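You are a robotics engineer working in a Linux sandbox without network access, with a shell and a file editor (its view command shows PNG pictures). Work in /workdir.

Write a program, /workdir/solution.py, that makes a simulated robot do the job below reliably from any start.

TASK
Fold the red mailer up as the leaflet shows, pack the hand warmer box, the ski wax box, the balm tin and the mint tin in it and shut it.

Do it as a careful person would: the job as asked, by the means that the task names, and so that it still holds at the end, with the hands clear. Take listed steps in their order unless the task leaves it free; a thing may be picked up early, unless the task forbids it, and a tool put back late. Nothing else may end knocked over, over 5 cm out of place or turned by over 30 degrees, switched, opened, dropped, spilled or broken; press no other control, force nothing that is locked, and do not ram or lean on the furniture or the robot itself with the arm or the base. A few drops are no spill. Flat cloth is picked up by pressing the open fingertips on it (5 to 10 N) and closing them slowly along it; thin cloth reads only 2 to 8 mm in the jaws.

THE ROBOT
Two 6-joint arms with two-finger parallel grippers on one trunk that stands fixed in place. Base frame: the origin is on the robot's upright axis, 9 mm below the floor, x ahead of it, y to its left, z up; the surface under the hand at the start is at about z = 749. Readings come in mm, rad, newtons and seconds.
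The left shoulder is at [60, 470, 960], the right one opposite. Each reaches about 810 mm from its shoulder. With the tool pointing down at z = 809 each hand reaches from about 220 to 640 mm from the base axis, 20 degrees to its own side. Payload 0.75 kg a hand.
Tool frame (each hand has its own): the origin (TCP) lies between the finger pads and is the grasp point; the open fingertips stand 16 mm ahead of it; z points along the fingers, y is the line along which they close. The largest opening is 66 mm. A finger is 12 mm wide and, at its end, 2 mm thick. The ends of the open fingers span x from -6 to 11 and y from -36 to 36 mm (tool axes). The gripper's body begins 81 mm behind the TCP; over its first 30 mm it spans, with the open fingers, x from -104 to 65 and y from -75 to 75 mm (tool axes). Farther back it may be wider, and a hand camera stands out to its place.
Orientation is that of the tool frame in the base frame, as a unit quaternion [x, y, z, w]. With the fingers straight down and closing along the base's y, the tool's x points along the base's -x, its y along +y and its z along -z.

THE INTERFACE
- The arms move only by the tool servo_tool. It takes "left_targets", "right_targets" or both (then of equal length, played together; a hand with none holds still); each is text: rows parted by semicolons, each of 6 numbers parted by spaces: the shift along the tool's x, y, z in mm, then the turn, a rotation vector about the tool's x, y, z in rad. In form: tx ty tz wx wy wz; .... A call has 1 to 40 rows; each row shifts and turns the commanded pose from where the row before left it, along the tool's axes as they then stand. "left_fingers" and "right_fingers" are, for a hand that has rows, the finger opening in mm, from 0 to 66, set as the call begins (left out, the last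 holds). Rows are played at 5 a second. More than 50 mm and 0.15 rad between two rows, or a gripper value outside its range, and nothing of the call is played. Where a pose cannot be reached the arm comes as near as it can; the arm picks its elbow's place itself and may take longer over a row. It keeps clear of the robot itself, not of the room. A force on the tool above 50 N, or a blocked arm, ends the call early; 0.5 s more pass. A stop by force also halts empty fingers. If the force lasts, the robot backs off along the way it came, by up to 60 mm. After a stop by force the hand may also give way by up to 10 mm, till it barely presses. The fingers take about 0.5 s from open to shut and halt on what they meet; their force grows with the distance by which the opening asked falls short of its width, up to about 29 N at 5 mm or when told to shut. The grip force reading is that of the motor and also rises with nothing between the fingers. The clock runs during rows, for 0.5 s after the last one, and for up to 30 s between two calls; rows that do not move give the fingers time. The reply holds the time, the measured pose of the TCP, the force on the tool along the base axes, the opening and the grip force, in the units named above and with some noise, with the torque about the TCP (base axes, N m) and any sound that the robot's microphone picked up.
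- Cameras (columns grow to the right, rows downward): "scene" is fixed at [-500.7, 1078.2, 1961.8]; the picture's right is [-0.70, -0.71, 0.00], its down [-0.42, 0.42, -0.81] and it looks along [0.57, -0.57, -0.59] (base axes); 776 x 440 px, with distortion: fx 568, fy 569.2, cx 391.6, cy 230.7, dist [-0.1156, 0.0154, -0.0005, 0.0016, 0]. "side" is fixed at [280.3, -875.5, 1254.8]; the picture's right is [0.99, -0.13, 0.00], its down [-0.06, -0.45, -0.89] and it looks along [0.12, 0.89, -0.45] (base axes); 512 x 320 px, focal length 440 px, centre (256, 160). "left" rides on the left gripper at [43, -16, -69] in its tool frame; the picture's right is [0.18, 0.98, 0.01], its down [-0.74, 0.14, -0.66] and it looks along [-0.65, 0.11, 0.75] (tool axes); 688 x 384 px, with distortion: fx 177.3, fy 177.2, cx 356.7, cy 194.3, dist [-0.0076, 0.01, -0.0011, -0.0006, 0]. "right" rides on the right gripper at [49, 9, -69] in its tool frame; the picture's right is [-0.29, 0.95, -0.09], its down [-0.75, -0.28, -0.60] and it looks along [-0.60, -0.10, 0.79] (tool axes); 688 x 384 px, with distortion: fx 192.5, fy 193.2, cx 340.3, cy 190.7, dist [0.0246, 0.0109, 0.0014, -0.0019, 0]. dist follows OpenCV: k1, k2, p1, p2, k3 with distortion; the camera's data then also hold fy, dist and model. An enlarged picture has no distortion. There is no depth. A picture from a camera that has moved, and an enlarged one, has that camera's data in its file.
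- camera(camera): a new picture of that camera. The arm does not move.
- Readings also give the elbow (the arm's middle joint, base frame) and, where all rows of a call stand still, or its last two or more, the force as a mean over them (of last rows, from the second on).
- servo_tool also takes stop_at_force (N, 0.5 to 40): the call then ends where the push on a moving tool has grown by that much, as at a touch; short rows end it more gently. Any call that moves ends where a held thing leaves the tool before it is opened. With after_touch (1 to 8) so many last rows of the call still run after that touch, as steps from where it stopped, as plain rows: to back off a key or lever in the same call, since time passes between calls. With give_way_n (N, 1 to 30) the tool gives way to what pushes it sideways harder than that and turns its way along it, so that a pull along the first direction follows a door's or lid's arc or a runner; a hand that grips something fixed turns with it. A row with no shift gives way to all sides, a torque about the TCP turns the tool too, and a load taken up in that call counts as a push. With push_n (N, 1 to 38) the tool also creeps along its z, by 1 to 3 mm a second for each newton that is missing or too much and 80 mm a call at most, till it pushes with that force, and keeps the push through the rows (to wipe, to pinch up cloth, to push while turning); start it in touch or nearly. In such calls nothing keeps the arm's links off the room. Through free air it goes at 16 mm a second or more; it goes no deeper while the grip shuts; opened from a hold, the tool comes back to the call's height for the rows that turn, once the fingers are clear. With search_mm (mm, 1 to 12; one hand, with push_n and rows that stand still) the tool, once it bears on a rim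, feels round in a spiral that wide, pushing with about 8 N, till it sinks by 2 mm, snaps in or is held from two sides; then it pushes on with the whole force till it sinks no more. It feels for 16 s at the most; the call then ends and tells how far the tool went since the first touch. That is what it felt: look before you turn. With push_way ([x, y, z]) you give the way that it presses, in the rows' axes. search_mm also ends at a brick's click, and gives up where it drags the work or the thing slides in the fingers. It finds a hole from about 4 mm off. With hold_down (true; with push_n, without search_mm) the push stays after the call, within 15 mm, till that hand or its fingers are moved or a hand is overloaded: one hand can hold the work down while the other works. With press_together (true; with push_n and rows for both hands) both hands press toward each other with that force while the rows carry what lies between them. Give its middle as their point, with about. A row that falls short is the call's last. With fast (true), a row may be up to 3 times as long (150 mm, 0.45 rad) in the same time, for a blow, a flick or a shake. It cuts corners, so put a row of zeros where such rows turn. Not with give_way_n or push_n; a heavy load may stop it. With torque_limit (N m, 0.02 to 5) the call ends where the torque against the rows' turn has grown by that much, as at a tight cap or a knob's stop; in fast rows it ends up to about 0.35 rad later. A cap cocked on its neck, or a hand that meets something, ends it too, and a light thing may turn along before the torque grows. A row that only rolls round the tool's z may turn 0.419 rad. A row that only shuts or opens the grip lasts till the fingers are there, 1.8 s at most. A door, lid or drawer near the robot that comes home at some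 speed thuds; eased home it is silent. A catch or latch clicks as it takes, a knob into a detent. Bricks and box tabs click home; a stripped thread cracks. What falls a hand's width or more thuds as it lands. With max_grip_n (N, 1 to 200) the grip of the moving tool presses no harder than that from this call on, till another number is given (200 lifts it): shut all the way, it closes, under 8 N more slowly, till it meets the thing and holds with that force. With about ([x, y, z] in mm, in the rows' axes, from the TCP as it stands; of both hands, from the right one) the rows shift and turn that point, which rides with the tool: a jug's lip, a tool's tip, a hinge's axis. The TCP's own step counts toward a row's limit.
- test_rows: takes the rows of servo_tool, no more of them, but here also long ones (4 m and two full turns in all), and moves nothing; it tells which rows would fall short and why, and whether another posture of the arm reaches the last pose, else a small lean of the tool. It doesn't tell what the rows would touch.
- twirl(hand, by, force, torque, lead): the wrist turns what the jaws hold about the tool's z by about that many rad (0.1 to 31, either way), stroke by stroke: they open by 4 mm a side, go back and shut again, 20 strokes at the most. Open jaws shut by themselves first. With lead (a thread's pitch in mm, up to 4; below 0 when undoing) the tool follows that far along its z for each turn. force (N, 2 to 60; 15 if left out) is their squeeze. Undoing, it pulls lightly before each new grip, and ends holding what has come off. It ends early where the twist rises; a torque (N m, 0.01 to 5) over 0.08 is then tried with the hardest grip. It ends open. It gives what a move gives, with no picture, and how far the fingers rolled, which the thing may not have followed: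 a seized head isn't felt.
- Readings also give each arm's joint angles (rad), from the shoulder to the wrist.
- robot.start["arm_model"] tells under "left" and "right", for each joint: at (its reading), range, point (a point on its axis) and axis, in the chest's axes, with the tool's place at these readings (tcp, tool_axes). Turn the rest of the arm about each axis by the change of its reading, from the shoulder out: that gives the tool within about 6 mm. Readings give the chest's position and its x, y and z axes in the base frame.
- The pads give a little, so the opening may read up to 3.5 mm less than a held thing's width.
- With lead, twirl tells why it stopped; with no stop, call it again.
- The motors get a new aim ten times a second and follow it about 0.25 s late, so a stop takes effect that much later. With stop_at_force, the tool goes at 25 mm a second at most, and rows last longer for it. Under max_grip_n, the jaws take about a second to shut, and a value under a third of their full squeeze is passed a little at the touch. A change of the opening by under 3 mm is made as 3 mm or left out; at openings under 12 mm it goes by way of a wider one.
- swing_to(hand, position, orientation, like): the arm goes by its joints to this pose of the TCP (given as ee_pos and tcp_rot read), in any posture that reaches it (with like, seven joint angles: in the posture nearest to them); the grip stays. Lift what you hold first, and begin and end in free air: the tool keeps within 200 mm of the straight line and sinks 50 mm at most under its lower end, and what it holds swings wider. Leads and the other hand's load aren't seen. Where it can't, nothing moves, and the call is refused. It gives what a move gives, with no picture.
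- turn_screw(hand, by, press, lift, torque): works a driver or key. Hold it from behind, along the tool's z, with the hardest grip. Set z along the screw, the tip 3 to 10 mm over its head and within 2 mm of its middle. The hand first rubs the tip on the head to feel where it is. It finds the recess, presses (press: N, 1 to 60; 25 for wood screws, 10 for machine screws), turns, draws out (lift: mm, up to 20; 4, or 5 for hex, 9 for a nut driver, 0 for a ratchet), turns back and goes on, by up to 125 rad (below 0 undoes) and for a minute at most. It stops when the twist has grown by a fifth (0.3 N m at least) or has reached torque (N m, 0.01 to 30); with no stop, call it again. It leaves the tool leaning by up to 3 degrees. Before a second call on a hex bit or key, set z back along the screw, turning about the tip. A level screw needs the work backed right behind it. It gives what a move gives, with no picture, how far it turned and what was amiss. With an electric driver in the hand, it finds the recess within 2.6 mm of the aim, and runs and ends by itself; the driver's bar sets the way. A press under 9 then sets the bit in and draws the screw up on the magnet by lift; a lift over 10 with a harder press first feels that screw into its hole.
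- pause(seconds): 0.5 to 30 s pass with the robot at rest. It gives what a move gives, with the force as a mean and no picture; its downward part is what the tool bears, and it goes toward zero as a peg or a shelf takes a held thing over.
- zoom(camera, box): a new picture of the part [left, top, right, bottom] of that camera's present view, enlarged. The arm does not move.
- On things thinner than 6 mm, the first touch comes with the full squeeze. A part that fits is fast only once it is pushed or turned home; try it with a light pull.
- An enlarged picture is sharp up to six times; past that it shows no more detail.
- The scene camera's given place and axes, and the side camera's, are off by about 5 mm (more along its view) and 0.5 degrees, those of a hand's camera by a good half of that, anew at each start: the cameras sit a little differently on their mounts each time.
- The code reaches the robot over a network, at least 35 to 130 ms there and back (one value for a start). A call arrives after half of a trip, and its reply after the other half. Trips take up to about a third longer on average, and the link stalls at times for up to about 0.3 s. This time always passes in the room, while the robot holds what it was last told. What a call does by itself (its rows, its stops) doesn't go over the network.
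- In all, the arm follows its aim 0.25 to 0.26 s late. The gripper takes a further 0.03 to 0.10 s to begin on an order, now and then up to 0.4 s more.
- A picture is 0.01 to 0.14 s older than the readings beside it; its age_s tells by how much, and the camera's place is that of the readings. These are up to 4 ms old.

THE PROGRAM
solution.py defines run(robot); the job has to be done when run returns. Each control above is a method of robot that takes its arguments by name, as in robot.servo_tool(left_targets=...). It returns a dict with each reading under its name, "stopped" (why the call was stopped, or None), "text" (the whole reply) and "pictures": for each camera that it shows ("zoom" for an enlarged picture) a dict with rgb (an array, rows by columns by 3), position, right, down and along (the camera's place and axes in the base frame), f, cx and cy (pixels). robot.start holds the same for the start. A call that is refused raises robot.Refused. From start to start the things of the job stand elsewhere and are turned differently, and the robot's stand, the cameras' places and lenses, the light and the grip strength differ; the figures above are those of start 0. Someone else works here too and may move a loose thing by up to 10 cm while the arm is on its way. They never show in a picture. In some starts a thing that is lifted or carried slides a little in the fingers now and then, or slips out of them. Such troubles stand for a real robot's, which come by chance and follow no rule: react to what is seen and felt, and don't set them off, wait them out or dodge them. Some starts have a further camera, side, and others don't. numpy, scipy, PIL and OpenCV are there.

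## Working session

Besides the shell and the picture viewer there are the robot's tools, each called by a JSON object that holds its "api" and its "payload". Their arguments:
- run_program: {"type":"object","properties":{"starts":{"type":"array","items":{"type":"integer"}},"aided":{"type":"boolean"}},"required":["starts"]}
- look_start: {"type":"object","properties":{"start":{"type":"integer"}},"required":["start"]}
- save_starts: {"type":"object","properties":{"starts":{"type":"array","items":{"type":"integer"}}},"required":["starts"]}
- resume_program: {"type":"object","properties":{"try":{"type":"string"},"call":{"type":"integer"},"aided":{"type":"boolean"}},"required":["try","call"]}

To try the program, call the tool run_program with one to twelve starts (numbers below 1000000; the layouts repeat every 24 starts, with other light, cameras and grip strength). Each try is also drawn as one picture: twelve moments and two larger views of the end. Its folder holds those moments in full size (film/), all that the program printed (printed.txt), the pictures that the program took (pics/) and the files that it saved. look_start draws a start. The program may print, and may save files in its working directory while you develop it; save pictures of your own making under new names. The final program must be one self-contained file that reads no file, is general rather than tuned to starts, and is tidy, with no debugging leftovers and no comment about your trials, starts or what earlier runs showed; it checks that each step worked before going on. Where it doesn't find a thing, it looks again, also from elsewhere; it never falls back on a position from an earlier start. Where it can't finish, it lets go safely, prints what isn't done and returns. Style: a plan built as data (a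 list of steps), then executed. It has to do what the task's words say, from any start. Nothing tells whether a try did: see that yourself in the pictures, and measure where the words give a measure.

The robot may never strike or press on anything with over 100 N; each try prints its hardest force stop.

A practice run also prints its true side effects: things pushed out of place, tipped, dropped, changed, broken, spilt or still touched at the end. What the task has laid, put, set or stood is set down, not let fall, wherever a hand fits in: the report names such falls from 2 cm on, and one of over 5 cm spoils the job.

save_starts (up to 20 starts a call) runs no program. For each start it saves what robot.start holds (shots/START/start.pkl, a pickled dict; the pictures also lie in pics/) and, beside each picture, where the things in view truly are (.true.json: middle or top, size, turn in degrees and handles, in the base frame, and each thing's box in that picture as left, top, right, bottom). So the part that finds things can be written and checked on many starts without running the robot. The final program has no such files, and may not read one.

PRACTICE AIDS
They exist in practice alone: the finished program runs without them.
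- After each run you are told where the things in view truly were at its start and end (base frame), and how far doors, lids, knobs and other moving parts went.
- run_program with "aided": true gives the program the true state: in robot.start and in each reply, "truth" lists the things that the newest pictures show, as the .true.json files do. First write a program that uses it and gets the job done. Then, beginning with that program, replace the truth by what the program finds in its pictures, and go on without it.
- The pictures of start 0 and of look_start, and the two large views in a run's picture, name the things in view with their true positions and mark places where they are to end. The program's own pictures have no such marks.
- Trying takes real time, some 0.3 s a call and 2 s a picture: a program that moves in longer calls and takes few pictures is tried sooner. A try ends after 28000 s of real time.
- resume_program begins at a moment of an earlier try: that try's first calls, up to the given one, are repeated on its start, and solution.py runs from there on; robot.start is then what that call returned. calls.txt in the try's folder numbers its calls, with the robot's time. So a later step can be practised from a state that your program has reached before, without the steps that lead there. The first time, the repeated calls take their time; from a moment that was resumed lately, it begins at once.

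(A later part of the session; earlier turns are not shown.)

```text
start 5: the program ran to its end; ended at 1285 s after 723 calls; force stops 0; side effects: none; picture: runs/072_start5/film.png
truly, at the start (base frame, mm): red mailer middle [324.0, 19.0, 746.0], turned -79.0 degrees; hand warmer box middle [589.0, -208.0, 752.0], turned -122.0 degrees; red mailer inside top [328.0, 20.0, 747.0], turned -79.0 degrees; ski wax box middle [378.0, 308.0, 753.0], turned -149.0 degrees; balm tin middle [228.0, 253.0, 753.0], turned 87.0 degrees; mint tin middle [310.0, -273.0, 752.0], turned 116.0 degrees; red mailer right wall top middle [353.0, -133.0, 746.0], turned to -0.0 degrees (shut 90.0, open 0.0); red mailer right outer wall middle [347.0, -101.0, 746.0], turned to -0.0 degrees (shut 90.0, open 0.0); red mailer right inner wall middle [359.0, -164.0, 746.0], turned to -0.0 degrees (shut 90.0, open 0.0); red mailer right front ear middle [267.0, -106.0, 746.0], turned to -0.0 degrees (shut 90.0, open 0.0); red mailer right back ear middle [423.0, -76.0, 746.0], turned to 0.0 degrees (shut 90.0, open 0.0); red mailer front wall middle [245.0, 4.0, 746.0], turned to 0.0 degrees (shut 90.0, open 0.0); red mailer left wall top middle [295.0, 171.0, 746.0], turned to -0.0 degrees (shut 90.0, open 0.0); red mailer left outer wall middle [301.0, 140.0, 746.0], turned to -0.0 degrees (shut 90.0, open 0.0); red mailer left inner wall middle [289.0, 202.0, 746.0], turned to -0.0 degrees (shut 90.0, open 0.0); red mailer left back ear middle [381.0, 144.0, 746.0], turned to 0.0 degrees (shut 90.0, open 0.0)
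truly, at the end (base frame, mm): red mailer middle [390.0, 93.0, 797.0], turned -116.0 degrees; hand warmer box middle [517.0, -415.0, 752.0], turned 180.0 degrees; red mailer inside top [391.0, 92.0, 793.0], turned -116.0 degrees; ski wax box middle [400.0, 407.0, 753.0], turned 180.0 degrees; balm tin middle [300.0, 408.0, 753.0], turned 95.0 degrees; mint tin middle [397.0, -414.0, 752.0], turned 179.0 degrees; red mailer left front ear middle [455.0, 161.0, 826.0], turned to 89.4 degrees (shut 90.0, open 0.0); red mailer left outer wall middle [458.0, 163.0, 797.0], turned to 89.5 degrees (shut 90.0, open 0.0); red mailer left inner wall middle [455.0, 157.0, 797.0], turned to 85.4 degrees (shut 90.0, open 0.0); red mailer left back ear middle [454.0, 161.0, 768.0], turned to 89.4 degrees (shut 90.0, open 0.0); red mailer left wall top middle [482.0, 148.0, 797.0], turned to 93.9 degrees (shut 90.0, open 0.0); leaflet middle [655.0, 332.0, 877.0], turned -72.0 degrees; red mailer front wall middle [416.0, 80.0, 849.0], turned to 89.5 degrees (shut 90.0, open 0.0); red mailer left lid wing middle [533.0, 137.0, 748.0], turned to 1.0 degrees (shut 90.0, open 0.0); red mailer back wall middle [416.0, 80.0, 746.0], turned to 90.7 degrees (shut 90.0, open 0.0)
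truly, parts that move: red mailer right wall top turns from 90 (shut) to 0 (open) degrees: -0 at the start, -0 to 98.5 on the way, 83.2 at the end; red mailer right outer wall turns from 90 (shut) to 0 (open) degrees: -0 at the start, -0 to 90.4 on the way, 89.6 at the end; red mailer right inner wall turns from 90 (shut) to 0 (open) degrees: -0 at the start, -0 to 108.3 on the way, 96.1 at the end; red mailer right front ear turns from 90 (shut) to 0 (open) degrees: -0 at the start, -19.7 to 147.4 on the way, 89.4 at the end; red mailer right back ear turns from 90 (shut) to 0 (open) degrees: 0 at the start, -0.9 to 131.9 on the way, 89.5 at the end; red mailer front wall turns from 90 (shut) to 0 (open) degrees: 0 at the start, -0.1 to 145.1 on the way, 89.5 at the end; red mailer left wall top turns from 90 (shut) to 0 (open) degrees: -0 at the start, -0.3 to 99.5 on the way, 93.9 at the end; red mailer left outer wall turns from 90 (shut) to 0 (open) degrees: -0 at the start, -3 to 90.4 on the way, 89.5 at the end

start 6: the program ran to its end; ended at 1600 s after 920 calls; force stops 0; side effects: none; picture: runs/072_start6/film.png
truly, at the start (base frame, mm): red mailer middle [402.0, 118.0, 742.0], turned -84.0 degrees; hand warmer box middle [440.0, 470.0, 750.0], turned -103.0 degrees; red mailer inside top [406.0, 118.0, 744.0], turned -84.0 degrees; ski wax box middle [520.0, -150.0, 750.0], turned 126.0 degrees; balm tin middle [271.0, 324.0, 751.0], turned 32.0 degrees; mint tin middle [338.0, -217.0, 750.0], turned -149.0 degrees; red mailer right front ear middle [336.0, -3.0, 742.0], turned to -0.0 degrees (shut 90.0, open 0.0); red mailer right wall top middle [419.0, -36.0, 742.0], turned to -0.0 degrees (shut 90.0, open 0.0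); red mailer right outer wall middle [415.0, -4.0, 742.0], turned to -0.0 degrees (shut 90.0, open 0.0); red mailer right inner wall middle [423.0, -67.0, 742.0], turned to -0.0 degrees (shut 90.0, open 0.0); red mailer left inner wall middle [381.0, 303.0, 742.0], turned to -0.0 degrees (shut 90.0, open 0.0); red mailer left wall top middle [384.0, 272.0, 742.0], turned to -0.0 degrees (shut 90.0, open 0.0); red mailer front wall middle [322.0, 109.0, 742.0], turned to 0.0 degrees (shut 90.0, open 0.0); red mailer left outer wall middle [388.0, 240.0, 742.0], turned to -0.0 degrees (shut 90.0, open 0.0); red mailer left front ear middle [311.0, 221.0, 742.0], turned to -0.0 degrees (shut 90.0, open 0.0); red mailer left back ear middle [468.0, 238.0, 742.0], turned to 0.0 degrees (shut 90.0, open 0.0)
truly, at the end (base frame, mm): red mailer middle [436.0, -116.0, 742.0], turned -118.0 degrees; hand warmer box middle [452.0, -94.0, 753.0], turned 153.0 degrees; red mailer inside top [439.0, -118.0, 744.0], turned -118.0 degrees; ski wax box middle [390.0, -225.0, 750.0], turned 151.0 degrees; balm tin middle [453.0, -95.0, 772.0], turned -106.0 degrees; mint tin middle [421.0, -146.0, 753.0], turned -28.0 degrees; red mailer right wall top middle [393.0, -196.0, 800.0], turned to 91.7 degrees (shut 90.0, open 0.0); red mailer right outer wall middle [392.0, -199.0, 772.0], turned to 89.5 degrees (shut 90.0, open 0.0); red mailer right back ear middle [418.0, -209.0, 770.0], turned to 89.4 degrees (shut 90.0, open 0.0); red mailer right lid wing middle [398.0, -189.0, 777.0], turned to 88.9 degrees (shut 90.0, open 0.0); red mailer right inner wall middle [395.0, -192.0, 772.0], turned to 87.5 degrees (shut 90.0, open 0.0); red mailer right front ear middle [367.0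, -182.0, 770.0], turned to 89.4 degrees (shut 90.0, open 0.0); leaflet middle [653.0, 523.0, 874.0], turned -89.0 degrees; red mailer lid middle [436.0, -116.0, 798.0], turned to 91.5 degrees (shut 90.0, open 0.0); red mailer back wall middle [480.0, -140.0, 772.0], turned to 91.2 degrees (shut 90.0, open 0.0); red mailer tuck flap middle [392.0, -93.0, 770.0], turned to 88.0 degrees (shut 90.0, open 0.0)
truly, parts that move: red mailer right front ear turns from 90 (shut) to 0 (open) degrees: -0 at the start, -19.4 to 151.5 on the way, 89.4 at the end; red mailer right wall top turns from 90 (shut) to 0 (open) degrees: -0 at the start, -0 to 99.4 on the way, 91.7 at the end; red mailer right outer wall turns from 90 (shut) to 0 (open) degrees: -0 at the start, -0 to 90.4 on the way, 89.5 at the end; red mailer right inner wall turns from 90 (shut) to 0 (open) degrees: -0 at the start, -0 to 108.9 on the way, 87.5 at the end; red mailer left inner wall turns from 90 (shut) to 0 (open) degrees: -0 at the start, -0 to 109.9 on the way, 84.6 at the end; red mailer left wall top turns from 90 (shut) to 0 (open) degrees: -0 at the start, -0.1 to 99.5 on the way, 94.7 at the end; red mailer front wall turns from 90 (shut) to 0 (open) degrees: 0 at the start, 0 to 145 on the way, 89.3 at the end; red mailer left outer wall turns from 90 (shut) to 0 (open) degrees: -0 at the start, -2.3 to 90.4 on the way, 89.5 at the end

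start 7: the program ran to its end; ended at 1591 s after 871 calls; force stops 0; side effects: none; picture: runs/072_start7/film.png
truly, at the start (base frame, mm): red mailer middle [319.0, 85.0, 749.0], turned -114.0 degrees; hand warmer box middle [288.0, -291.0, 756.0], turned -52.0 degrees; red mailer inside top [322.0, 83.0, 751.0], turned -114.0 degrees; ski wax box middle [380.0, 382.0, 757.0], turned 139.0 degrees; balm tin middle [539.0, -160.0, 756.0], turned -42.0 degrees; mint tin middle [587.0, 201.0, 756.0], turned 124.0 degrees; red mailer left wall top middle [383.0, 226.0, 749.0], turned to -0.0 degrees (shut 90.0, open 0.0); red mailer left front ear middle [293.0, 220.0, 749.0], turned to -0.0 degrees (shut 90.0, open 0.0); red mailer left inner wall middle [396.0, 255.0, 749.0], turned to -0.0 degrees (shut 90.0, open 0.0); red mailer left outer wall middle [369.0, 197.0, 749.0], turned to -0.0 degrees (shut 90.0, open 0.0); red mailer left back ear middle [437.0, 155.0, 749.0], turned to 0.0 degrees (shut 90.0, open 0.0); red mailer front wall middle [246.0, 118.0, 749.0], turned to 0.0 degrees (shut 90.0, open 0.0); red mailer right wall top middle [255.0, -56.0, 749.0], turned to -0.0 degrees (shut 90.0, open 0.0); red mailer right outer wall middle [268.0, -27.0, 749.0], turned to -0.0 degrees (shut 90.0, open 0.0); red mailer right inner wall middle [242.0, -85.0, 749.0], turned to -0.0 degrees (shut 90.0, open 0.0); red mailer right back ear middle [344.0, -50.0, 749.0], turned to 0.0 degrees (shut 90.0, open 0.0)
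truly, at the end (base frame, mm): red mailer middle [451.0, -60.0, 749.0], turned -110.0 degrees; hand warmer box middle [468.0, -32.0, 759.0], turned -20.0 degrees; red mailer inside top [455.0, -61.0, 751.0], turned -110.0 degrees; ski wax box middle [447.0, -90.0, 760.0], turned -20.0 degrees; balm tin middle [466.0, -37.0, 775.0], turned -33.0 degrees; mint tin middle [443.0, -91.0, 776.0], turned 160.0 degrees; red mailer right wall top middle [421.0, -145.0, 807.0], turned to 90.4 degrees (shut 90.0, open 0.0); red mailer right outer wall middle [420.0, -148.0, 779.0], turned to 89.5 degrees (shut 90.0, open 0.0); red mailer right back ear middle [448.0, -154.0, 776.0], turned to 89.4 degrees (shut 90.0, open 0.0); red mailer right inner wall middle [422.0, -141.0, 779.0], turned to 88.9 degrees (shut 90.0, open 0.0); red mailer right lid wing middle [424.0, -138.0, 784.0], turned to 88.9 degrees (shut 90.0, open 0.0); red mailer lid middle [451.0, -60.0, 805.0], turned to 91.3 degrees (shut 90.0, open 0.0); red mailer back wall middle [499.0, -77.0, 778.0], turned to 91.3 degrees (shut 90.0, open 0.0); red mailer front wall middle [402.0, -42.0, 778.0], turned to 89.1 degrees (shut 90.0, open 0.0); red mailer tuck flap middle [405.0, -43.0, 777.0], turned to 88.2 degrees (shut 90.0, open 0.0)
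truly, parts that move: red mailer left wall top turns from 90 (shut) to 0 (open) degrees: -0 at the start, -0 to 99.5 on the way, 94.9 at the end; red mailer left front ear turns from 90 (shut) to 0 (open) degrees: -0 at the start, -23.4 to 145.5 on the way, 89.4 at the end; red mailer left inner wall turns from 90 (shut) to 0 (open) degrees: -0 at the start, -0 to 108.3 on the way, 84.4 at the end; red mailer left outer wall turns from 90 (shut) to 0 (open) degrees: -0 at the start, -2.4 to 90.4 on the way, 89.5 at the end; red mailer left back ear turns from 90 (shut) to 0 (open) degrees: 0 at the start, -1.4 to 134.2 on the way, 89.5 at the end; red mailer front wall turns from 90 (shut) to 0 (open) degrees: 0 at the start, 0 to 146 on the way, 89.1 at the end; red mailer right wall top turns from 90 (shut) to 0 (open) degrees: -0 at the start, -0 to 98.4 on the way, 90.4 at the end; red mailer right outer wall turns from 90 (shut) to 0 (open) degrees: -0 at the start, -0 to 90.5 on the way, 89.5 at the end

start 8: the program ran to its end; ended at 1739 s after 993 calls; force stops 0; side effects: none; picture: runs/072_start8/film.png
truly, at the start (base frame, mm): red mailer middle [418.0, 45.0, 733.0], turned 154.0 degrees; hand warmer box middle [248.0, 269.0, 741.0], turned -88.0 degrees; red mailer inside top [416.0, 42.0, 735.0], turned 154.0 degrees; ski wax box middle [503.0, -327.0, 741.0], turned 179.0 degrees; balm tin middle [425.0, 207.0, 741.0], turned -140.0 degrees; mint tin middle [333.0, -374.0, 740.0], turned -142.0 degrees; red mailer tuck flap middle [314.0, -165.0, 733.0], turned to -0.0 degrees (shut 90.0, open 0.0); red mailer right front ear middle [352.0, 166.0, 733.0], turned to -0.0 degrees (shut 90.0, open 0.0); red mailer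 left lid wing middle [439.0, -144.0, 733.0], turned to 0.0 degrees (shut 90.0, open 0.0); red mailer lid middle [347.0, -98.0, 733.0], turned to -0.0 degrees (shut 90.0, open 0.0); red mailer front wall middle [454.0, 117.0, 733.0], turned to 0.0 degrees (shut 90.0, open 0.0); red mailer right outer wall middle [308.0, 100.0, 733.0], turned to -0.0 degrees (shut 90.0, open 0.0); red mailer right wall top middle [279.0, 114.0, 733.0], turned to -0.0 degrees (shut 90.0, open 0.0); red mailer right inner wall middle [251.0, 128.0, 733.0], turned to -0.0 degrees (shut 90.0, open 0.0); red mailer left back ear middle [484.0, -75.0, 733.0], turned to 0.0 degrees (shut 90.0, open 0.0); red mailer back wall middle [382.0, -27.0, 733.0], turned to -0.0 degrees (shut 90.0, open 0.0)
truly, at the end (base frame, mm): red mailer middle [436.0, -52.0, 733.0], turned -110.0 degrees; hand warmer box middle [448.0, -28.0, 744.0], turned -19.0 degrees; red mailer inside top [440.0, -53.0, 735.0], turned -110.0 degrees; ski wax box middle [426.0, -86.0, 744.0], turned -19.0 degrees; balm tin middle [447.0, -27.0, 762.0], turned -123.0 degrees; mint tin middle [427.0, -86.0, 762.0], turned -18.0 degrees; leaflet middle [614.0, 323.0, 864.0], turned -67.0 degrees; red mailer right wall top middle [406.0, -137.0, 791.0], turned to 93.5 degrees (shut 90.0, open 0.0); red mailer right outer wall middle [404.0, -140.0, 762.0], turned to 89.5 degrees (shut 90.0, open 0.0); red mailer right inner wall middle [407.0, -133.0, 763.0], turned to 85.8 degrees (shut 90.0, open 0.0); red mailer right lid wing middle [409.0, -130.0, 768.0], turned to 88.9 degrees (shut 90.0, open 0.0); red mailer right front ear middle [378.0, -127.0, 761.0], turned to 89.4 degrees (shut 90.0, open 0.0); red mailer lid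 middle [437.0, -52.0, 789.0], turned to 91.4 degrees (shut 90.0, open 0.0); red mailer back wall middle [484.0, -69.0, 762.0], turned to 91.3 degrees (shut 90.0, open 0.0); red mailer tuck flap middle [390.0, -35.0, 761.0], turned to 88.2 degrees (shut 90.0, open 0.0); red mailer front wall middle [388.0, -34.0, 762.0], turned to 89.2 degrees (shut 90.0, open 0.0)
truly, parts that move: red mailer tuck flap turns from 90 (shut) to 0 (open) degrees: -0 at the start, -0.5 to 119.5 on the way, 88.2 at the end; red mailer right front ear turns from 90 (shut) to 0 (open) degrees: -0 at the start, -14.8 to 147.4 on the way, 89.4 at the end; red mailer left lid wing turns from 90 (shut) to 0 (open) degrees: 0 at the start, 0 to 111.1 on the way, 88.9 at the end; red mailer lid turns from 90 (shut) to 0 (open) degrees: -0 at the start, -2.6 to 91.4 on the way, 91.4 at the end; red mailer front wall turns from 90 (shut) to 0 (open) degrees: 0 at the start, -0.2 to 143.9 on the way, 89.2 at the end; red mailer right outer wall turns from 90 (shut) to 0 (open) degrees: -0 at the start, -0 to 90.4 on the way, 89.5 at the end; red mailer right wall top turns from 90 (shut) to 0 (open) degrees: -0 at the start, -0 to 98.2 on the way, 93.5 at the end; red mailer right inner wall turns from 90 (shut) to 0 (open) degrees: -0 at the start, -0 to 108.5 on the way, 85.8 at the end

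start 9: the program ran to its end; ended at 1376 s after 802 calls; force stops 0; side effects: none; picture: runs/072_start9/film.png
truly, at the start (base frame, mm): red mailer middle [499.0, -24.0, 733.0], turned 81.0 degrees; hand warmer box middle [447.0, -326.0, 740.0], turned 77.0 degrees; red mailer inside top [495.0, -23.0, 735.0], turned 81.0 degrees; ski wax box middle [258.0, 153.0, 740.0], turned 45.0 degrees; balm tin middle [313.0, -269.0, 741.0], turned -78.0 degrees; mint tin middle [420.0, 214.0, 740.0], turned 170.0 degrees; red mailer left back ear middle [403.0, -122.0, 733.0], turned to 0.0 degrees (shut 90.0, open 0.0); red mailer left inner wall middle [469.0, -208.0, 733.0], turned to -0.0 degrees (shut 90.0, open 0.0); red mailer left wall top middle [474.0, -177.0, 733.0], turned to -0.0 degrees (shut 90.0, open 0.0); red mailer left lid wing middle [325.0, -100.0, 733.0], turned to 0.0 degrees (shut 90.0, open 0.0); red mailer left outer wall middle [479.0, -145.0, 733.0], turned to -0.0 degrees (shut 90.0, open 0.0); red mailer tuck flap middle [267.0, 13.0, 733.0], turned to -0.0 degrees (shut 90.0, open 0.0); red mailer right lid wing middle [357.0, 103.0, 733.0], turned to 0.0 degrees (shut 90.0, open 0.0); red mailer lid middle [341.0, 1.0, 733.0], turned to -0.0 degrees (shut 90.0, open 0.0); red mailer right back ear middle [438.0, 100.0, 733.0], turned to 0.0 degrees (shut 90.0, open 0.0); red mailer back wall middle [419.0, -11.0, 733.0], turned to -0.0 degrees (shut 90.0, open 0.0)
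truly, at the end (base frame, mm): red mailer middle [399.0, -28.0, 733.0], turned -100.0 degrees; hand warmer box middle [406.0, 0.0, 743.0], turned 170.0 degrees; red mailer inside top [403.0, -28.0, 735.0], turned -100.0 degrees; ski wax box middle [286.0, 407.0, 740.0], turned -179.0 degrees; balm tin middle [506.0, -413.0, 741.0], turned -135.0 degrees; mint tin middle [405.0, 409.0, 740.0], turned 180.0 degrees; red mailer right lid wing middle [432.0, -139.0, 841.0], turned to 1.0 degrees (shut 90.0, open 0.0); red mailer right wall top middle [382.0, -117.0, 791.0], turned to 90.9 degrees (shut 90.0, open 0.0); red mailer right outer wall middle [382.0, -120.0, 762.0], turned to 89.5 degrees (shut 90.0, open 0.0); red mailer right back ear middle [411.0, -122.0, 761.0], turned to 89.4 degrees (shut 90.0, open 0.0); red mailer right front ear middle [354.0, -111.0, 761.0], turned to 89.4 degrees (shut 90.0, open 0.0); red mailer right inner wall middle [383.0, -113.0, 763.0], turned to 88.4 degrees (shut 90.0, open 0.0); red mailer left lid wing middle [469.0, 64.0, 841.0], turned to 0.8 degrees (shut 90.0, open 0.0); red mailer tuck flap middle [452.0, -38.0, 916.0], turned to 0.0 degrees (shut 90.0, open 0.0); red mailer left wall top middle [415.0, 61.0, 791.0], turned to 86.2 degrees (shut 90.0, open 0.0); leaflet middle [713.0, 360.0, 864.0], turned -69.0 degrees
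truly, parts that move: red mailer left back ear turns from 90 (shut) to 0 (open) degrees: 0 at the start, -1.4 to 131.1 on the way, 89.4 at the end; red mailer left inner wall turns from 90 (shut) to 0 (open) degrees: -0 at the start, -0.1 to 110.2 on the way, 93.1 at the end; red mailer left wall top turns from 90 (shut) to 0 (open) degrees: -0 at the start, -0.2 to 99.9 on the way, 86.2 at the end; red mailer left lid wing turns from 90 (shut) to 0 (open) degrees: 0 at the start, 0 to 0.9 on the way, 0.8 at the end; red mailer left outer wall turns from 90 (shut) to 0 (open) degrees: -0 at the start, -0.9 to 90.4 on the way, 89.5 at the end; red mailer tuck flap turns from 90 (shut) to 0 (open) degrees: -0 at the start, -0 to -0 on the way, 0 at the end; red mailer right lid wing turns from 90 (shut) to 0 (open) degrees: 0 at the start, 0 to 1 on the way, 1 at the end; red mailer lid turns from 90 (shut) to 0 (open) degrees: -0 at the start, -0.4 to 0.2 on the way, -0.3 at the end

start 10: the program ran to its end; ended at 1747 s after 1005 calls; force stops 1, the hardest at 53 N; side effects: none; picture: runs/072_start10/film.png
truly, at the start (base frame, mm): red mailer middle [364.0, -8.0, 745.0], turned -80.0 degrees; hand warmer box middle [419.0, 312.0, 752.0], turned -8.0 degrees; red mailer inside top [368.0, -7.0, 746.0], turned -80.0 degrees; ski wax box middle [263.0, -281.0, 752.0], turned -171.0 degrees; balm tin middle [536.0, -197.0, 752.0], turned 129.0 degrees; mint tin middle [465.0, 210.0, 752.0], turned 79.0 degrees; red mailer right inner wall middle [397.0, -191.0, 745.0], turned to -0.0 degrees (shut 90.0, open 0.0); red mailer right wall top middle [392.0, -160.0, 745.0], turned to -0.0 degrees (shut 90.0, open 0.0); red mailer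 left inner wall middle [330.0, 175.0, 745.0], turned to -0.0 degrees (shut 90.0, open 0.0); red mailer left back ear middle [421.0, 117.0, 745.0], turned to 0.0 degrees (shut 90.0, open 0.0); red mailer right outer wall middle [386.0, -128.0, 745.0], turned to -0.0 degrees (shut 90.0, open 0.0); red mailer left wall top middle [336.0, 145.0, 745.0], turned to -0.0 degrees (shut 90.0, open 0.0); red mailer left lid wing middle [502.0, 122.0, 745.0], turned to 0.0 degrees (shut 90.0, open 0.0); red mailer right front ear middle [306.0, -133.0, 745.0], turned to -0.0 degrees (shut 90.0, open 0.0); red mailer left outer wall middle [341.0, 113.0, 745.0], turned to -0.0 degrees (shut 90.0, open 0.0); red mailer right back ear middle [462.0, -104.0, 745.0], turned to 0.0 degrees (shut 90.0, open 0.0)
truly, at the end (base frame, mm): red mailer middle [430.0, -27.0, 745.0], turned -110.0 degrees; hand warmer box middle [438.0, 4.0, 755.0], turned -16.0 degrees; red mailer inside top [434.0, -28.0, 746.0], turned -110.0 degrees; ski wax box middle [423.0, -58.0, 755.0], turned 161.0 degrees; balm tin middle [436.0, 2.0, 773.0], turned -7.0 degrees; mint tin middle [419.0, -59.0, 773.0], turned -18.0 degrees; red mailer right wall top middle [400.0, -112.0, 803.0], turned to 92.0 degrees (shut 90.0, open 0.0); red mailer right outer wall middle [399.0, -115.0, 774.0], turned to 89.5 degrees (shut 90.0, open 0.0); red mailer right lid wing middle [400.0, -104.0, 788.0], turned to 88.7 degrees (shut 90.0, open 0.0); red mailer right back ear middle [427.0, -121.0, 772.0], turned to 89.4 degrees (shut 90.0, open 0.0); red mailer right inner wall middle [401.0, -108.0, 774.0], turned to 87.3 degrees (shut 90.0, open 0.0); red mailer right front ear middle [372.0, -102.0, 772.0],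 turned to 89.4 degrees (shut 90.0, open 0.0); red mailer left front ear middle [432.0, 68.0, 772.0], turned to 89.4 degrees (shut 90.0, open 0.0); red mailer left wall top middle [460.0, 58.0, 802.0], turned to 94.9 degrees (shut 90.0, open 0.0); red mailer left lid wing middle [455.0, 52.0, 788.0], turned to 88.7 degrees (shut 90.0, open 0.0); red mailer lid middle [431.0, -27.0, 809.0], turned to 81.1 degrees (shut 90.0, open 0.0)
truly, parts that move: red mailer right inner wall turns from 90 (shut) to 0 (open) degrees: -0 at the start, -0 to 108 on the way, 87.3 at the end; red mailer right wall top turns from 90 (shut) to 0 (open) degrees: -0 at the start, -0 to 98.7 on the way, 92 at the end; red mailer left inner wall turns from 90 (shut) to 0 (open) degrees: -0 at the start, -0 to 109.5 on the way, 84.4 at the end; red mailer left back ear turns from 90 (shut) to 0 (open) degrees: 0 at the start, -1.4 to 131.5 on the way, 89.5 at the end; red mailer right outer wall turns from 90 (shut) to 0 (open) degrees: -0 at the start, -0.3 to 90.4 on the way, 89.5 at the end; red mailer left wall top turns from 90 (shut) to 0 (open) degrees: -0 at the start, -0 to 100.6 on the way, 94.9 at the end; red mailer left lid wing turns from 90 (shut) to 0 (open) degrees: 0 at the start, -34.8 to 111.9 on the way, 88.7 at the end; red mailer right front ear turns from 90 (shut) to 0 (open) degrees: -0 at the start, -23.6 to 151.2 on the way, 89.4 at the end

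start 11: the program ran to its end; ended at 1569 s after 879 calls; force stops 0; side effects: none; picture: runs/072_start11/film.png
truly, at the start (base frame, mm): red mailer middle [335.0, 147.0, 751.0], turned -79.0 degrees; hand warmer box middle [342.0, 409.0, 758.0], turned 14.0 degrees; red mailer inside top [339.0, 148.0, 753.0], turned -79.0 degrees; ski wax box middle [263.0, 518.0, 758.0], turned 47.0 degrees; balm tin middle [492.0, -212.0, 759.0], turned 122.0 degrees; mint tin middle [482.0, -98.0, 758.0], turned 121.0 degrees; red mailer right wall top middle [365.0, -5.0, 751.0], turned to -0.0 degrees (shut 90.0, open 0.0); red mailer right inner wall middle [371.0, -36.0, 751.0], turned to -0.0 degrees (shut 90.0, open 0.0); red mailer right outer wall middle [359.0, 27.0, 751.0], turned to -0.0 degrees (shut 90.0, open 0.0); red mailer right front ear middle [279.0, 21.0, 751.0], turned to -0.0 degrees (shut 90.0, open 0.0); red mailer right back ear middle [434.0, 52.0, 751.0], turned to 0.0 degrees (shut 90.0, open 0.0); red mailer left wall top middle [305.0, 299.0, 751.0], turned to -0.0 degrees (shut 90.0, open 0.0); red mailer left outer wall middle [311.0, 267.0, 751.0], turned to -0.0 degrees (shut 90.0, open 0.0); red mailer left inner wall middle [298.0, 330.0, 751.0], turned to -0.0 degrees (shut 90.0, open 0.0); red mailer left back ear middle [390.0, 273.0, 751.0], turned to 0.0 degrees (shut 90.0, open 0.0); red mailer front wall middle [256.0, 131.0, 751.0], turned to 0.0 degrees (shut 90.0, open 0.0)
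truly, at the end (base frame, mm): red mailer middle [455.0, -62.0, 751.0], turned -113.0 degrees; hand warmer box middle [471.0, -37.0, 761.0], turned 156.0 degrees; red mailer inside top [459.0, -64.0, 753.0], turned -113.0 degrees; ski wax box middle [447.0, -96.0, 761.0], turned 156.0 degrees; balm tin middle [465.0, -38.0, 779.0], turned -146.0 degrees; mint tin middle [444.0, -93.0, 778.0], turned 156.0 degrees; red mailer right wall top middle [419.0, -145.0, 809.0], turned to 92.0 degrees (shut 90.0, open 0.0); red mailer right outer wall middle [418.0, -148.0, 780.0], turned to 89.5 degrees (shut 90.0, open 0.0); red mailer right back ear middle [445.0, -156.0, 778.0], turned to 89.4 degrees (shut 90.0, open 0.0); red mailer right inner wall middle [421.0, -141.0, 781.0], turned to 87.3 degrees (shut 90.0, open 0.0); red mailer right lid wing middle [423.0, -138.0, 786.0], turned to 88.9 degrees (shut 90.0, open 0.0); red mailer right front ear middle [392.0, -133.0, 779.0], turned to 89.4 degrees (shut 90.0, open 0.0); leaflet middle [693.0, 529.0, 882.0], turned -100.0 degrees; red mailer lid middle [455.0, -62.0, 807.0], turned to 91.4 degrees (shut 90.0, open 0.0); red mailer back wall middle [502.0, -82.0, 780.0], turned to 91.3 degrees (shut 90.0, open 0.0); red mailer tuck flap middle [410.0, -43.0, 779.0], turned to 88.2 degrees (shut 90.0, open 0.0)
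truly, parts that move: red mailer right wall top turns from 90 (shut) to 0 (open) degrees: -0 at the start, -0 to 103.5 on the way, 92 at the end; red mailer right inner wall turns from 90 (shut) to 0 (open) degrees: -0 at the start, -0 to 104.9 on the way, 87.3 at the end; red mailer right outer wall turns from 90 (shut) to 0 (open) degrees: -0 at the start, -0 to 90.4 on the way, 89.5 at the end; red mailer right front ear turns from 90 (shut) to 0 (open) degrees: -0 at the start, -20.6 to 146.2 on the way, 89.4 at the end; red mailer right back ear turns from 90 (shut) to 0 (open) degrees: 0 at the start, -3 to 131.5 on the way, 89.4 at the end; red mailer left wall top turns from 90 (shut) to 0 (open) degrees: -0 at the start, -0 to 102.6 on the way, 94.8 at the end; red mailer left outer wall turns from 90 (shut) to 0 (open) degrees: -0 at the start, -0 to 90.4 on the way, 89.5 at the end; red mailer left inner wall turns from 90 (shut) to 0 (open) degrees: -0 at the start, -0 to 103.6 on the way, 84.5 at the end
```

```bash
cd /workdir; for s in 0 3 4 5 6 7 8 9 10 11; do echo == $s; grep "^## " runs/072_start$s/log.txt | sed "s/While trying to //; s/'//g; s/(<lambda>, [0-9]*), //" | awk '/^## at/{print "     ",$3,$5,$7,$9,$NF;next}{print}' | tr '\n' ' ' | sed 's/## /\n/g; s/  */ /g; s/[(\[]//g' | cut -c1-190; echo; done
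```

```text
== 0

clear the middle of the table: the hand warmer box has been moved. clear_table, park, carry, c123 c123 
Not done: shut the lid. 

== 3

The mailer is folded, packed and shut. 

== 4

fold the tuck flap and the lids wings: there is no way to shift the mailer. fold_flaps, arrange, shift, c1067 c1067 
The mailer is folded, packed and shut. 

== 5

pack the hand warmer box: the hand warmer box has not got to its place. pack, carry, c691 c691 
Not done: pack the hand warmer box; pack the ski wax box; pack the balm tin; pack the mint tin; fold the tuck flap and the lids wings; shut the lid. 

== 6

pack the mint tin: no posture of the arm has room for this. pack, carry, begin, c732 c732 
The mailer is folded, packed and shut. 

== 7

clear the middle of the table: the mint tin has been moved. clear_table, park, carry, c137 c137 
The mailer is folded, packed and shut. 

== 8

raise the left side wall and roll it in: the fingers missed the card. roll_side, crease_strip, arrange, shift, c557 
pack the balm tin: a move was cut short: stopped in row 7 left hand): the held thing left the tool. pack, carry, move, play, c730 
shut the lid: the lids wings have not gone in. shut, tuck_wings, c866 c866 
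shut the lid: the lids wings have not gone in. shut, tuck_wings, c895 c895 
The mailer is folded, packed and shut. 

== 9

Not done: pack the ski wax box; pack the balm tin; pack the mint tin; fold the tuck flap and the lids wings; shut the lid. 

== 10

fold the front wall up: a move was cut short: stopped in row 2 right hand): the force on the tool passed its limit at 53 N the readings are from after the stop). raise_front, lift_wall, cran
pack the hand warmer box: the hand warmer box has been moved. pack, carry, c653 c653 
fold the tuck flap and the lids wings: the fingers missed the card. fold_flaps, fold, pinch, c816 c816 
fold the tuck flap and the lids wings: the fingers missed the card. fold_flaps, pinch, c857 c857 
The mailer is folded, packed and shut. 

== 11

The mailer is folded, packed and shut. 
```

```bash
cd /workdir && cat > x.sh <<'E'
# x.sh RUN START FROM TO : full log between two calls
cd /workdir; awk -v a=$3 -v b=$4 '{ if (match($0,/ c[0-9]+/)) c=substr($0,RSTART+2,RLENGTH-2)+0; if (c>=a && c<=b) print }' runs/$1_start$2/log.txt | grep -v "${5:-zzzz}" | sed 's/\[ */[/g; s/  */ /g; s/-0\([ )]\)/0\1/g; s/hand warmer box/HW/; s/ski wax box/WAX/; s/ tin//' | cut -c1-180
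E
chmod +x x.sh; ./x.sh 072 5 655 730; echo; ./x.sh 072 6 680 800 | grep -v "^ moved.*zz" | head -70
```

```text
 seat_ c655 l -1,-2,-3 w25.6 d1,5,0 
 seat_ c656 l 0,0,-2 w25.6 d1,5,0 
 seat_ c657 l 1,-1,-1 w0.0 d1,5,0 
 seat_ c658 l 1,2,4 w0.0 d0,4,0 
 seat_ c659 l 0,1,2 w0.0 d0,4,0 t-=91 i-=88
 seat_ c661 l -1,0,-3 w0.0 d0,5,0 t-=94 i-=85
 let_g c662 r 0,-2,2 w27.6 d0,5,0 
 let_g c663 r 1,0,-1 w27.6 d0,5,0 
# roll_strip c673 t1179 v100:2 cpu1 (398 -32 -101) d0,1,1 F=89 B=89 fe+=90 be+=90 o-=90 i-=90/85
 spot HW 1 [2. 1.4] [1.5 1. ] 0
 mis v103 HW [0. 0.] [-1.4 2. 7.4] 0
 carry c682 r 0,0,0 w65.6 B=89
 carry c683 r 0,-2,-2 w51.6 
 moved HW [327.0, -241.0, 791.0] -11.0 1 in box [159. 147.1 46.4]
 carry c684 r 1,0,0 w51.6 d-32,44,36 
 mis v104 HW [1. -2.] [-0. -2.9 11.4] 1
 moved HW [404.0, 1.0, 797.0] -11.0 3 in box [59.5 131.8 52.4]
 carry c687 r -10,0,29 w51.6 d94,146,23 B=91 lid=7 w+=-2
 moved HW [401.0, 6.0, 797.0] -10.0 3 in box [57. 126.5 52.4]
 carry c688 r -15,-4,38 w51.6 d94,146,23 lid=11
 moved HW [494.0, -328.0, 826.0] -145.0 1 in box [332.8 278. 30.4]
 moved HW [518.0, -416.0, 755.0] 180.0 0 in box [401.4 338.2 -40.6]
 carry c691 r 1,0,0 w51.6 d113,62,15 tilt90 lid=6 w+=-0
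## While trying to pack the HW: the hand warmer box has not got to its place.
## at [('<lambda>', 1984), ('pack', 1838), ('carry', 1371)] c691
 relea c693 r -1,-1,0 w65.6 d113,62,15 tilt90 
 relea c695 r 0,-1,-1 w65.6 d113,62,15 tilt90 
# recover c721 t1276 v105:7 cpu21 (398 -32 -101) d113,62,15 tilt90 t+=90/83 i+=90/96
## Not done: pack the HW; pack the WAX; pack the balm; pack the mint tin; fold the tuck flap and the lid's wings; shut the lid.

# pack c680 t1183 v105:3 cpu3 (408 92 -102) d1,1,0 
 spot balm 1 [3.6 -0.7] [-0.1 -0.1] -70
 mis v109 balm [1. -1.] [3.6 -0.3 10.4] 0
 carry c688 l 1,1,0 w65.5 
 carry c689 l 1,1,-1 w49.7 
 moved balm [427.0, 303.0, 786.0] -91.0 1 in box [-213.2 -27.7 45.4]
 carry c690 l 1,-1,0 w49.7 
 mis v110 balm [0. 0.] [0.4 -2.5 10.4] 1
 moved balm [416.0, 114.0, 781.0] -91.0 1 in box [-26.6 4.1 40.4]
 carry c693 l -1,1,0 w49.7 
 moved balm [416.0, 114.0, 772.0] -91.0 0 in box [-26.6 4.1 31.4]
 carry c694 l -1,2,1 w49.7 
 carry c695 l -1,1,1 w56.6 
 carry c696 l -1,0,-1 w56.6 
# pack c710 t1228 v111:3 cpu4 (410 92 -102) d0,3,0 
 spot mint 1 [-6.7 -2.1] [-2. -2.] 1
 glance v115
 pinch c721 l 0,-1,0 w25.5 
 pinch c722 l 0,2,2 w8.7 i-=92
 moved HW [396.0, -6.0, 753.0] 175.0 0 in box [-28.5 3. 11.4]
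 moved WAX [396.0, -150.0, 750.0] 174.0 0 in box [114.7 18.1 8.4]
 moved balm [399.0, -8.0, 772.0] -84.0 0 in box [-26.8 6.2 30.4]
 lead_ c723 l 0,2,1 w8.7 d-124,6,-7 
 fold c724 l 1,1,1 w25.8 d-124,6,-7 
 fold c725 l -1,0,-2 w25.8 d-124,6,-7 
# shift c732 t1260 v116:2 cpu1 (394 -29 -95) d-1,0,0 
## While trying to pack the mint: no posture of the arm has room for this.
## at [('<lambda>', 1984), ('pack', 1838), ('carry', 1355), ('begin', 661)] c732
# recover c747 t1286 v118:4 cpu7 (392 -29 -95) d-1,-2,0 
 spot mint 1 [-6.2 -1.3] [-2. -2.5] 1
 mis v123 mint [0. 0.] [1.3 -6.2 9.4] 0
 carry c756 r 0,-3,-2 w52.9 
 carry c757 r 1,-2,-3 w38.6 
 moved mint [344.0, -244.0, 787.0] -5.0 0 in box [213.7 -23.8 46.4]
 carry c758 r -1,0,0 w38.6 
 mis v124 mint [0. 0.] [-0.6 3. 11.4] 0
 moved mint [387.0, -66.0, 780.0] -6.0 0 in box [32.1 0.4 39.4]
 carry c761 r 1,0,-3 w38.6 
 moved mint [388.0, -66.0, 771.0] -6.0 0 in box [32. 1.4 30.4]
 carry c762 r 0,1,-1 w38.6 
 moved mint [388.0, -66.0, 753.0] -6.0 0 in box [32. 1.4 12.4]
 carry c763 r -1,1,-1 w45.8 
 carry c764 r 0,1,-1 w45.8 
# pack c772 t1328 v125:2 cpu1 (396 -29 -95) d-1,1,0 
 glance v127
 pinch c778 r 1,0,-2 w25.8 
 pinch c779 r 0,0,-2 w2.1 w+=2
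 pinch c782 l -1,0,-1 w25.8 
 pinch c783 l 0,1,-2 w2.1 
 lead_ c784 l -1,1,2 w2.1 lid=2 tuck=114
 lead_ c785 l -1,1,-1 w1.8 tuck=63
 fold c786 l -1,1,-2 w26.0 tuck=58
 fold c787 l 1,0,-2 w26.0 
 pinch c792 l -1,0,0 w26.0 
 pinch c793 l -1,0,0 w1.8 
 lead_ c794 l 1,-1,0 w2.1 lid=0 w-=112
 moved HW [401.0, -5.0, 753.0] 173.0 0 in box [-27.7 3.7 11.4]
 moved balm [404.0, -7.0, 772.0] -86.0 0 in box [-26. 6.9 30.4]
 lead_ c795 l -1,2,-2 w2.1 w-=63
 lead_ c796 r 1,-1,-2 w2.1 w+=109
 lead_ c797 r 0,0,-1 w1.8 w+=59
 let_g c798 l -2,1,-2 w26.0 w-=56
 let_g c799 l 1,0,-1 w26.0 
 let_g c800 r 0,1,0 w26.0 w+=56
```

```bash
cd /workdir && ./x.sh 072 6 600 680 "seat_\|let_g" | tail -42; echo; ./x.sh 072 9 690 810 "carry c\|mis v" | head -40
```

```text
 TEXT ['heard: click']
# roll_strip c627 t1100 v95:2 cpu1 (406 -20 -102) d-1,1,-1 F=87 B=92/89 fe+=90 be+=90 o-=90 i-=90
 spot HW 1 [5.7 -1.1] [0.5 -2. ] 1
 mis v98 HW [1. 0.] [5.8 0.1 9.4] 0
 carry c634 l 0,-1,-1 w66.0 B=89
 carry c635 l 0,-2,-2 w52.4 
 moved HW [425.0, 192.0, 787.0] 168.0 1 in box [-216.3 -21.4 46.4]
 carry c636 l -1,0,-1 w52.4 
 mis v99 HW [-1. -0.] [-0.2 -1.2 11.4] 1
 moved HW [411.0, 2.0, 765.0] 168.0 1 in box [-27.5 4.4 24.4]
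 carry c639 l -1,1,0 w52.4 
 moved HW [411.0, 4.0, 753.0] 168.0 1 in box [-29.5 4. 12.4]
 carry c640 l -3,0,-2 w52.4 
 carry c641 l -2,0,-1 w59.6 
 carry c642 l -1,1,-4 w59.6 
# pack c650 t1135 v100:2 cpu1 (404 -20 -102) d1,-1,0 
 spot WAX 1 [-6.9 -2.5] [-1. -0.5] 1
 mis v103 WAX [0. 0.] [2.5 -6.9 9.4] 0
 carry c660 r 0,1,0 w55.9 
 carry c661 r 0,1,-1 w40.0 
 moved HW [401.0, 19.0, 753.0] 159.0 0 in box [-28. 2.7 12.4]
 moved WAX [333.0, -230.0, 786.0] 168.0 1 in box [228.3 32.9 45.4]
 carry c662 r 1,0,0 w40.0 d12,18,9 
 mis v104 WAX [1. 0.] [1. 5.6 10.4] 1
 moved HW [413.0, 111.0, 753.0] 169.0 0 in box [-27.3 3.4 12.4]
 moved WAX [397.0, -58.0, 762.0] 167.0 1 in box [141.3 22.9 21.4]
 carry c665 r 2,0,-2 w40.0 d107,19,-1 
 moved WAX [396.0, -60.0, 750.0] 167.0 1 in box [143.5 22.3 9.4]
 carry c666 r 5,0,-4 w40.0 d107,19,-1 
 moved HW [415.0, 115.0, 753.0] 168.0 0 in box [-27.4 2.9 12.4]
 carry c667 r 4,0,-4 w47.1 d111,19,0 
 carry c668 r 0,1,-2 w47.1 d111,19,0 
# pack c680 t1183 v105:3 cpu3 (408 92 -102) d1,1,0 
 spot balm 1 [3.6 -0.7] [-0.1 -0.1] -70
 mis v109 balm [1. -1.] [3.6 -0.3 10.4] 0

# pack c696 t1232 v108:2 cpu1 (392 -24 -100) d0,1,0 
 spot WAX 1 [1.1 -1.3] [1. 0.5] 0
 moved WAX [284.0, 409.0, 771.0] 180.0 1 in box [-410.4 -189.1 39.4]
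 moved WAX [288.0, 408.0, 751.0] -180.0 1 in box [-410.1 -185. 19.4]
 moved WAX [287.0, 408.0, 741.0] 180.0 0 in box [-409.9 -186. 9.4]
 spot WAX 1 [1.1 -1.1] [0.5 0.5] 0
 moved WAX [285.0, 408.0, 774.0] -180.0 0 in box [-409.6 -188. 42.4]
 moved WAX [286.0, 407.0, 749.0] -180.0 0 in box [-408.8 -186.8 17.4]
 moved WAX [286.0, 408.0, 740.0] 180.0 0 in box [-409.8 -187. 8.4]
 spot WAX 1 [1.3 -1.3] [1. 0.] 0
 moved WAX [304.0, 408.0, 775.0] -180.0 0 in box [-412.9 -169.3 43.4]
 moved WAX [307.0, 408.0, 751.0] -180.0 0 in box [-413.4 -166.3 19.4]
 moved WAX [306.0, 408.0, 740.0] -180.0 0 in box [-413.2 -167.3 8.4]
 spot WAX 1 [1.1 -1.8] [1. 0.5] 0
 moved WAX [288.0, 408.0, 776.0] -180.0 0 in box [-410.1 -185. 44.4]
 moved WAX [285.0, 408.0, 750.0] -180.0 0 in box [-409.6 -188. 18.4]
 moved WAX [284.0, 408.0, 740.0] 180.0 0 in box [-409.4 -189. 8.4]
 spot WAX 1 [1.3 -1.8] [1. 0.] 0
 moved WAX [304.0, 409.0, 775.0] -180.0 0 in box [-413.9 -169.4 43.4]
 moved WAX [307.0, 409.0, 752.0] -180.0 0 in box [-414.4 -166.5 20.4]
 moved WAX [306.0, 409.0, 741.0] -180.0 0 in box [-414.2 -167.5 9.4]
 spot WAX 1 [0.1 -1.6] [1.5 0.5] 0
 moved WAX [288.0, 407.0, 775.0] 180.0 0 in box [-409.1 -184.9 43.4]
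 moved WAX [286.0, 407.0, 750.0] 180.0 0 in box [-408.8 -186.8 18.4]
 moved WAX [286.0, 408.0, 740.0] -180.0 0 in box [-409.8 -187. 8.4]
 spot WAX 1 [0.8 -1.1] [1.5 1. ] 0
 moved WAX [284.0, 408.0, 773.0] -180.0 1 in box [-409.4 -189. 41.4]
 moved WAX [287.0, 408.0, 751.0] -179.0 0 in box [-409.9 -186. 19.4]
 moved WAX [286.0, 407.0, 741.0] -179.0 0 in box [-408.8 -186.8 9.4]
## Not done: pack the WAX; pack the balm; pack the mint tin; fold the tuck flap and the lid's wings; shut the lid.
```

```bash
cd /workdir && ./x.sh 072 0 690 1100 "carry c\|mis v\|moved [Wsbm]\|pinch\|fold c\|let_g\|glance\|spot" | sed 's/moved HW \[[^]]*\]/HW/' | awk 'NR<75' | cut -c1-110; ./x.sh 072 0 1000 1100 "^  " 
```

```text
# pack c695 t1258 v111:2 cpu1 (390 -25 -98) d0,-2,0 i-=90/84
# pack c721 t1301 v116:2 cpu1 (393 -25 -98) d0,1,1 i-=90/84
# pack c762 t1369 v123:2 cpu1 (394 -25 -98) d0,1,1 i-=90/84
 HW 3.0 0 in box [-25.9 1.9 12.4]
 lead_ c769 l 0,2,1 w8.7 d17,47,-9 
# shift c780 t1400 v126:2 cpu1 (347 -9 -88) d1,0,0 
 lead_ c794 l 0,0,2 w2.0 tuck=114
 lead_ c795 l -1,1,1 w2.0 tuck=63
 lead_ c803 l 0,-1,0 w2.0 w-=111
 lead_ c804 l 0,0,-1 w2.0 w-=60
 lead_ c805 r -1,-1,-1 w2.0 w+=110
 lead_ c806 r 0,0,-1 w2.0 w+=59
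# fold_flaps c820 t1484 v129:2 cpu1 (348 -9 -88) d1,-1,0 tuck=58 w+=57 w-=57
 HW -20.0 0 in box [-26.4 1.2 12.4]
 lead_ c828 r -2,0,0 w8.8 d-18,-121,24 
# shift c839 t1519 v132:2 cpu1 (454 -71 -112) d0,0,0 
 HW -20.0 2 in box [-26. 0.3 12.4]
 tuck_ c849 l -1,2,5 w2.0 r 0,0,-1 w0.0 d2,-4,0 tilt2 w+=91 w-=92
 tuck_ c850 r 0,-1,0 w0.0 d2,-4,0 tilt2 w+=87
 shut c854 r 0,2,4 w61.1 B=91 lid=39 tuck=63
 shut c857 l 0,-1,-2 w12.0 
 hold_ c861 l 1,0,1 w0.0 
 hold_ c862 l 1,0,-2 w0.0 d3,0,0 w-=91
 shut c863 r 0,2,3 w61.1 d3,0,0 
 shut c864 r -1,-2,1 w57.2 d3,0,0 lid=44 tuck=69
 shut c865 r -3,-2,3 w49.8 d3,0,0 tuck=91
 shut c866 r -4,-3,5 w42.8 d3,0,0 tuck=104
 shut c867 r -4,-4,5 w34.8 d3,0,0 lid=49 tuck=120
 shut c868 r -3,-4,4 w35.1 d3,0,0 lid=56 tuck=122 w-=94
 shut c869 r -3,-4,3 w35.4 d3,0,0 
 shut c870 r -2,-5,1 w35.5 d3,0,0 lid=59 w-=96
 shut c871 r -2,-2,2 w37.2 d3,0,0 lid=62
 shut c872 r 0,-2,0 w37.2 d3,0,0 lid=64
 shut c873 r -1,0,3 w37.4 d3,0,0 lid=69 tuck=113 w-=101
 shut c874 r -1,-1,3 w37.4 d3,0,0 
 shut c875 r -1,-1,3 w37.4 d3,0,0 
 shut c876 r 1,0,-1 w38.4 d3,0,0 lid=74 tuck=102 w-=105
 shut c877 r 2,7,-1 w60.8 d3,0,0 lid=78 tuck=100 w-=112
 shut c878 r 2,7,4 w60.7 d3,0,0 lid=79 w-=108
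 shut c879 r 2,8,4 w60.7 d3,0,0 
 shut c880 r 1,9,11 w60.1 d4,-1,0 w-=104
 shut c881 r 1,9,10 w60.1 d4,-1,0 tuck=98
 HW -13.0 0 in box [-26.9 0. 12.4]
 shut c882 l 9,-12,-34 w0.0 d14,10,-7 w-=93
 HW -14.0 2 in box [-25. 0.1 12.4]
 shut c884 r 1,0,-1 w60.3 d25,8,-6 tilt2 lid=48 tuck=70
 HW -9.0 0 in box [-19.6 -0.1 12.4]
# shut c903 t1619 v135:2 cpu4 (445 -84 -105) d-2,2,1 lid=45 tuck=62/70 w+=83/88 i-=90/84 w-=86
 hold_ c914 l 0,1,2 w0.0 
 hold_ c915 l 2,0,1 w0.0 
 lead_ c916 r -1,-1,1 w2.0 lid=-10 tuck=50 w+=58 w-=61
 lead_ c918 r -1,1,0 w2.0 lid=-0
 reope c919 l -1,2,-2 w0.0 
# reopen c930 t1673 v138:2 cpu1 (446 -86 -105) d0,0,1 lid=4 tuck=56 w+=58 i-=90/84 w-=62
 HW -9.0 0 in box [-18.9 -2.7 12.4]
 tuck_ c940 l -2,2,0 w2.0 r 1,0,-1 w0.0 d2,-3,0 w+=88 w-=92
 tuck_ c941 r 0,-2,0 w0.0 d2,-3,0 
 shut c945 r 0,3,2 w61.4 B=91 lid=41 tuck=61
 shut c948 l 0,0,-1 w12.0 
 hold_ c952 l 1,0,0 w0.0 
 hold_ c953 l 2,-1,-1 w0.0 w-=91
 shut c954 r -1,2,1 w61.4 
 shut c955 r 0,0,1 w57.5 lid=45 tuck=69
 shut c956 r -1,-1,1 w50.4 tuck=90
 shut c957 r -2,-2,4 w42.1 lid=46 tuck=105
 shut c958 r -2,-2,3 w34.1 lid=50 tuck=121
 shut c959 r -3,-2,3 w34.5 lid=57 tuck=123
 shut c960 r -3,-2,2 w34.8 
 shut c961 r -3,-2,1 w34.8 lid=59
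 shut c962 r -2,-1,1 w36.7 lid=64 tuck=120
 shut c963 r -1,0,3 w36.7 lid=70 tuck=112
 shut c964 r -2,1,4 w36.7 
 shut c965 r -2,0,4 w37.3 tuck=110 w-=92
 shut c966 r 1,0,-4 w38.5 lid=77 tuck=100
# shut c1010 t1808 v143:2 cpu1 (445 -84 -105) d-1,-1,1 lid=82 tuck=94 w+=90 w-=90
# shut c1043 t1865 v145:4 cpu6 (444 -87 -105) d-1,0,0 lid=82 tuck=94 w+=91 i-=90/84 w-=90
# shut c1071 t1919 v149:2 cpu1 (441 -89 -104) d-1,-1,0 lid=82 tuck=87/96 w+=91 w-=89
# shut c1096 t1963 v151:2 cpu1 (440 -91 -104) d-1,0,0 lid=83 tuck=90/96 w+=91 w-=89
## Not done: shut the lid.
```

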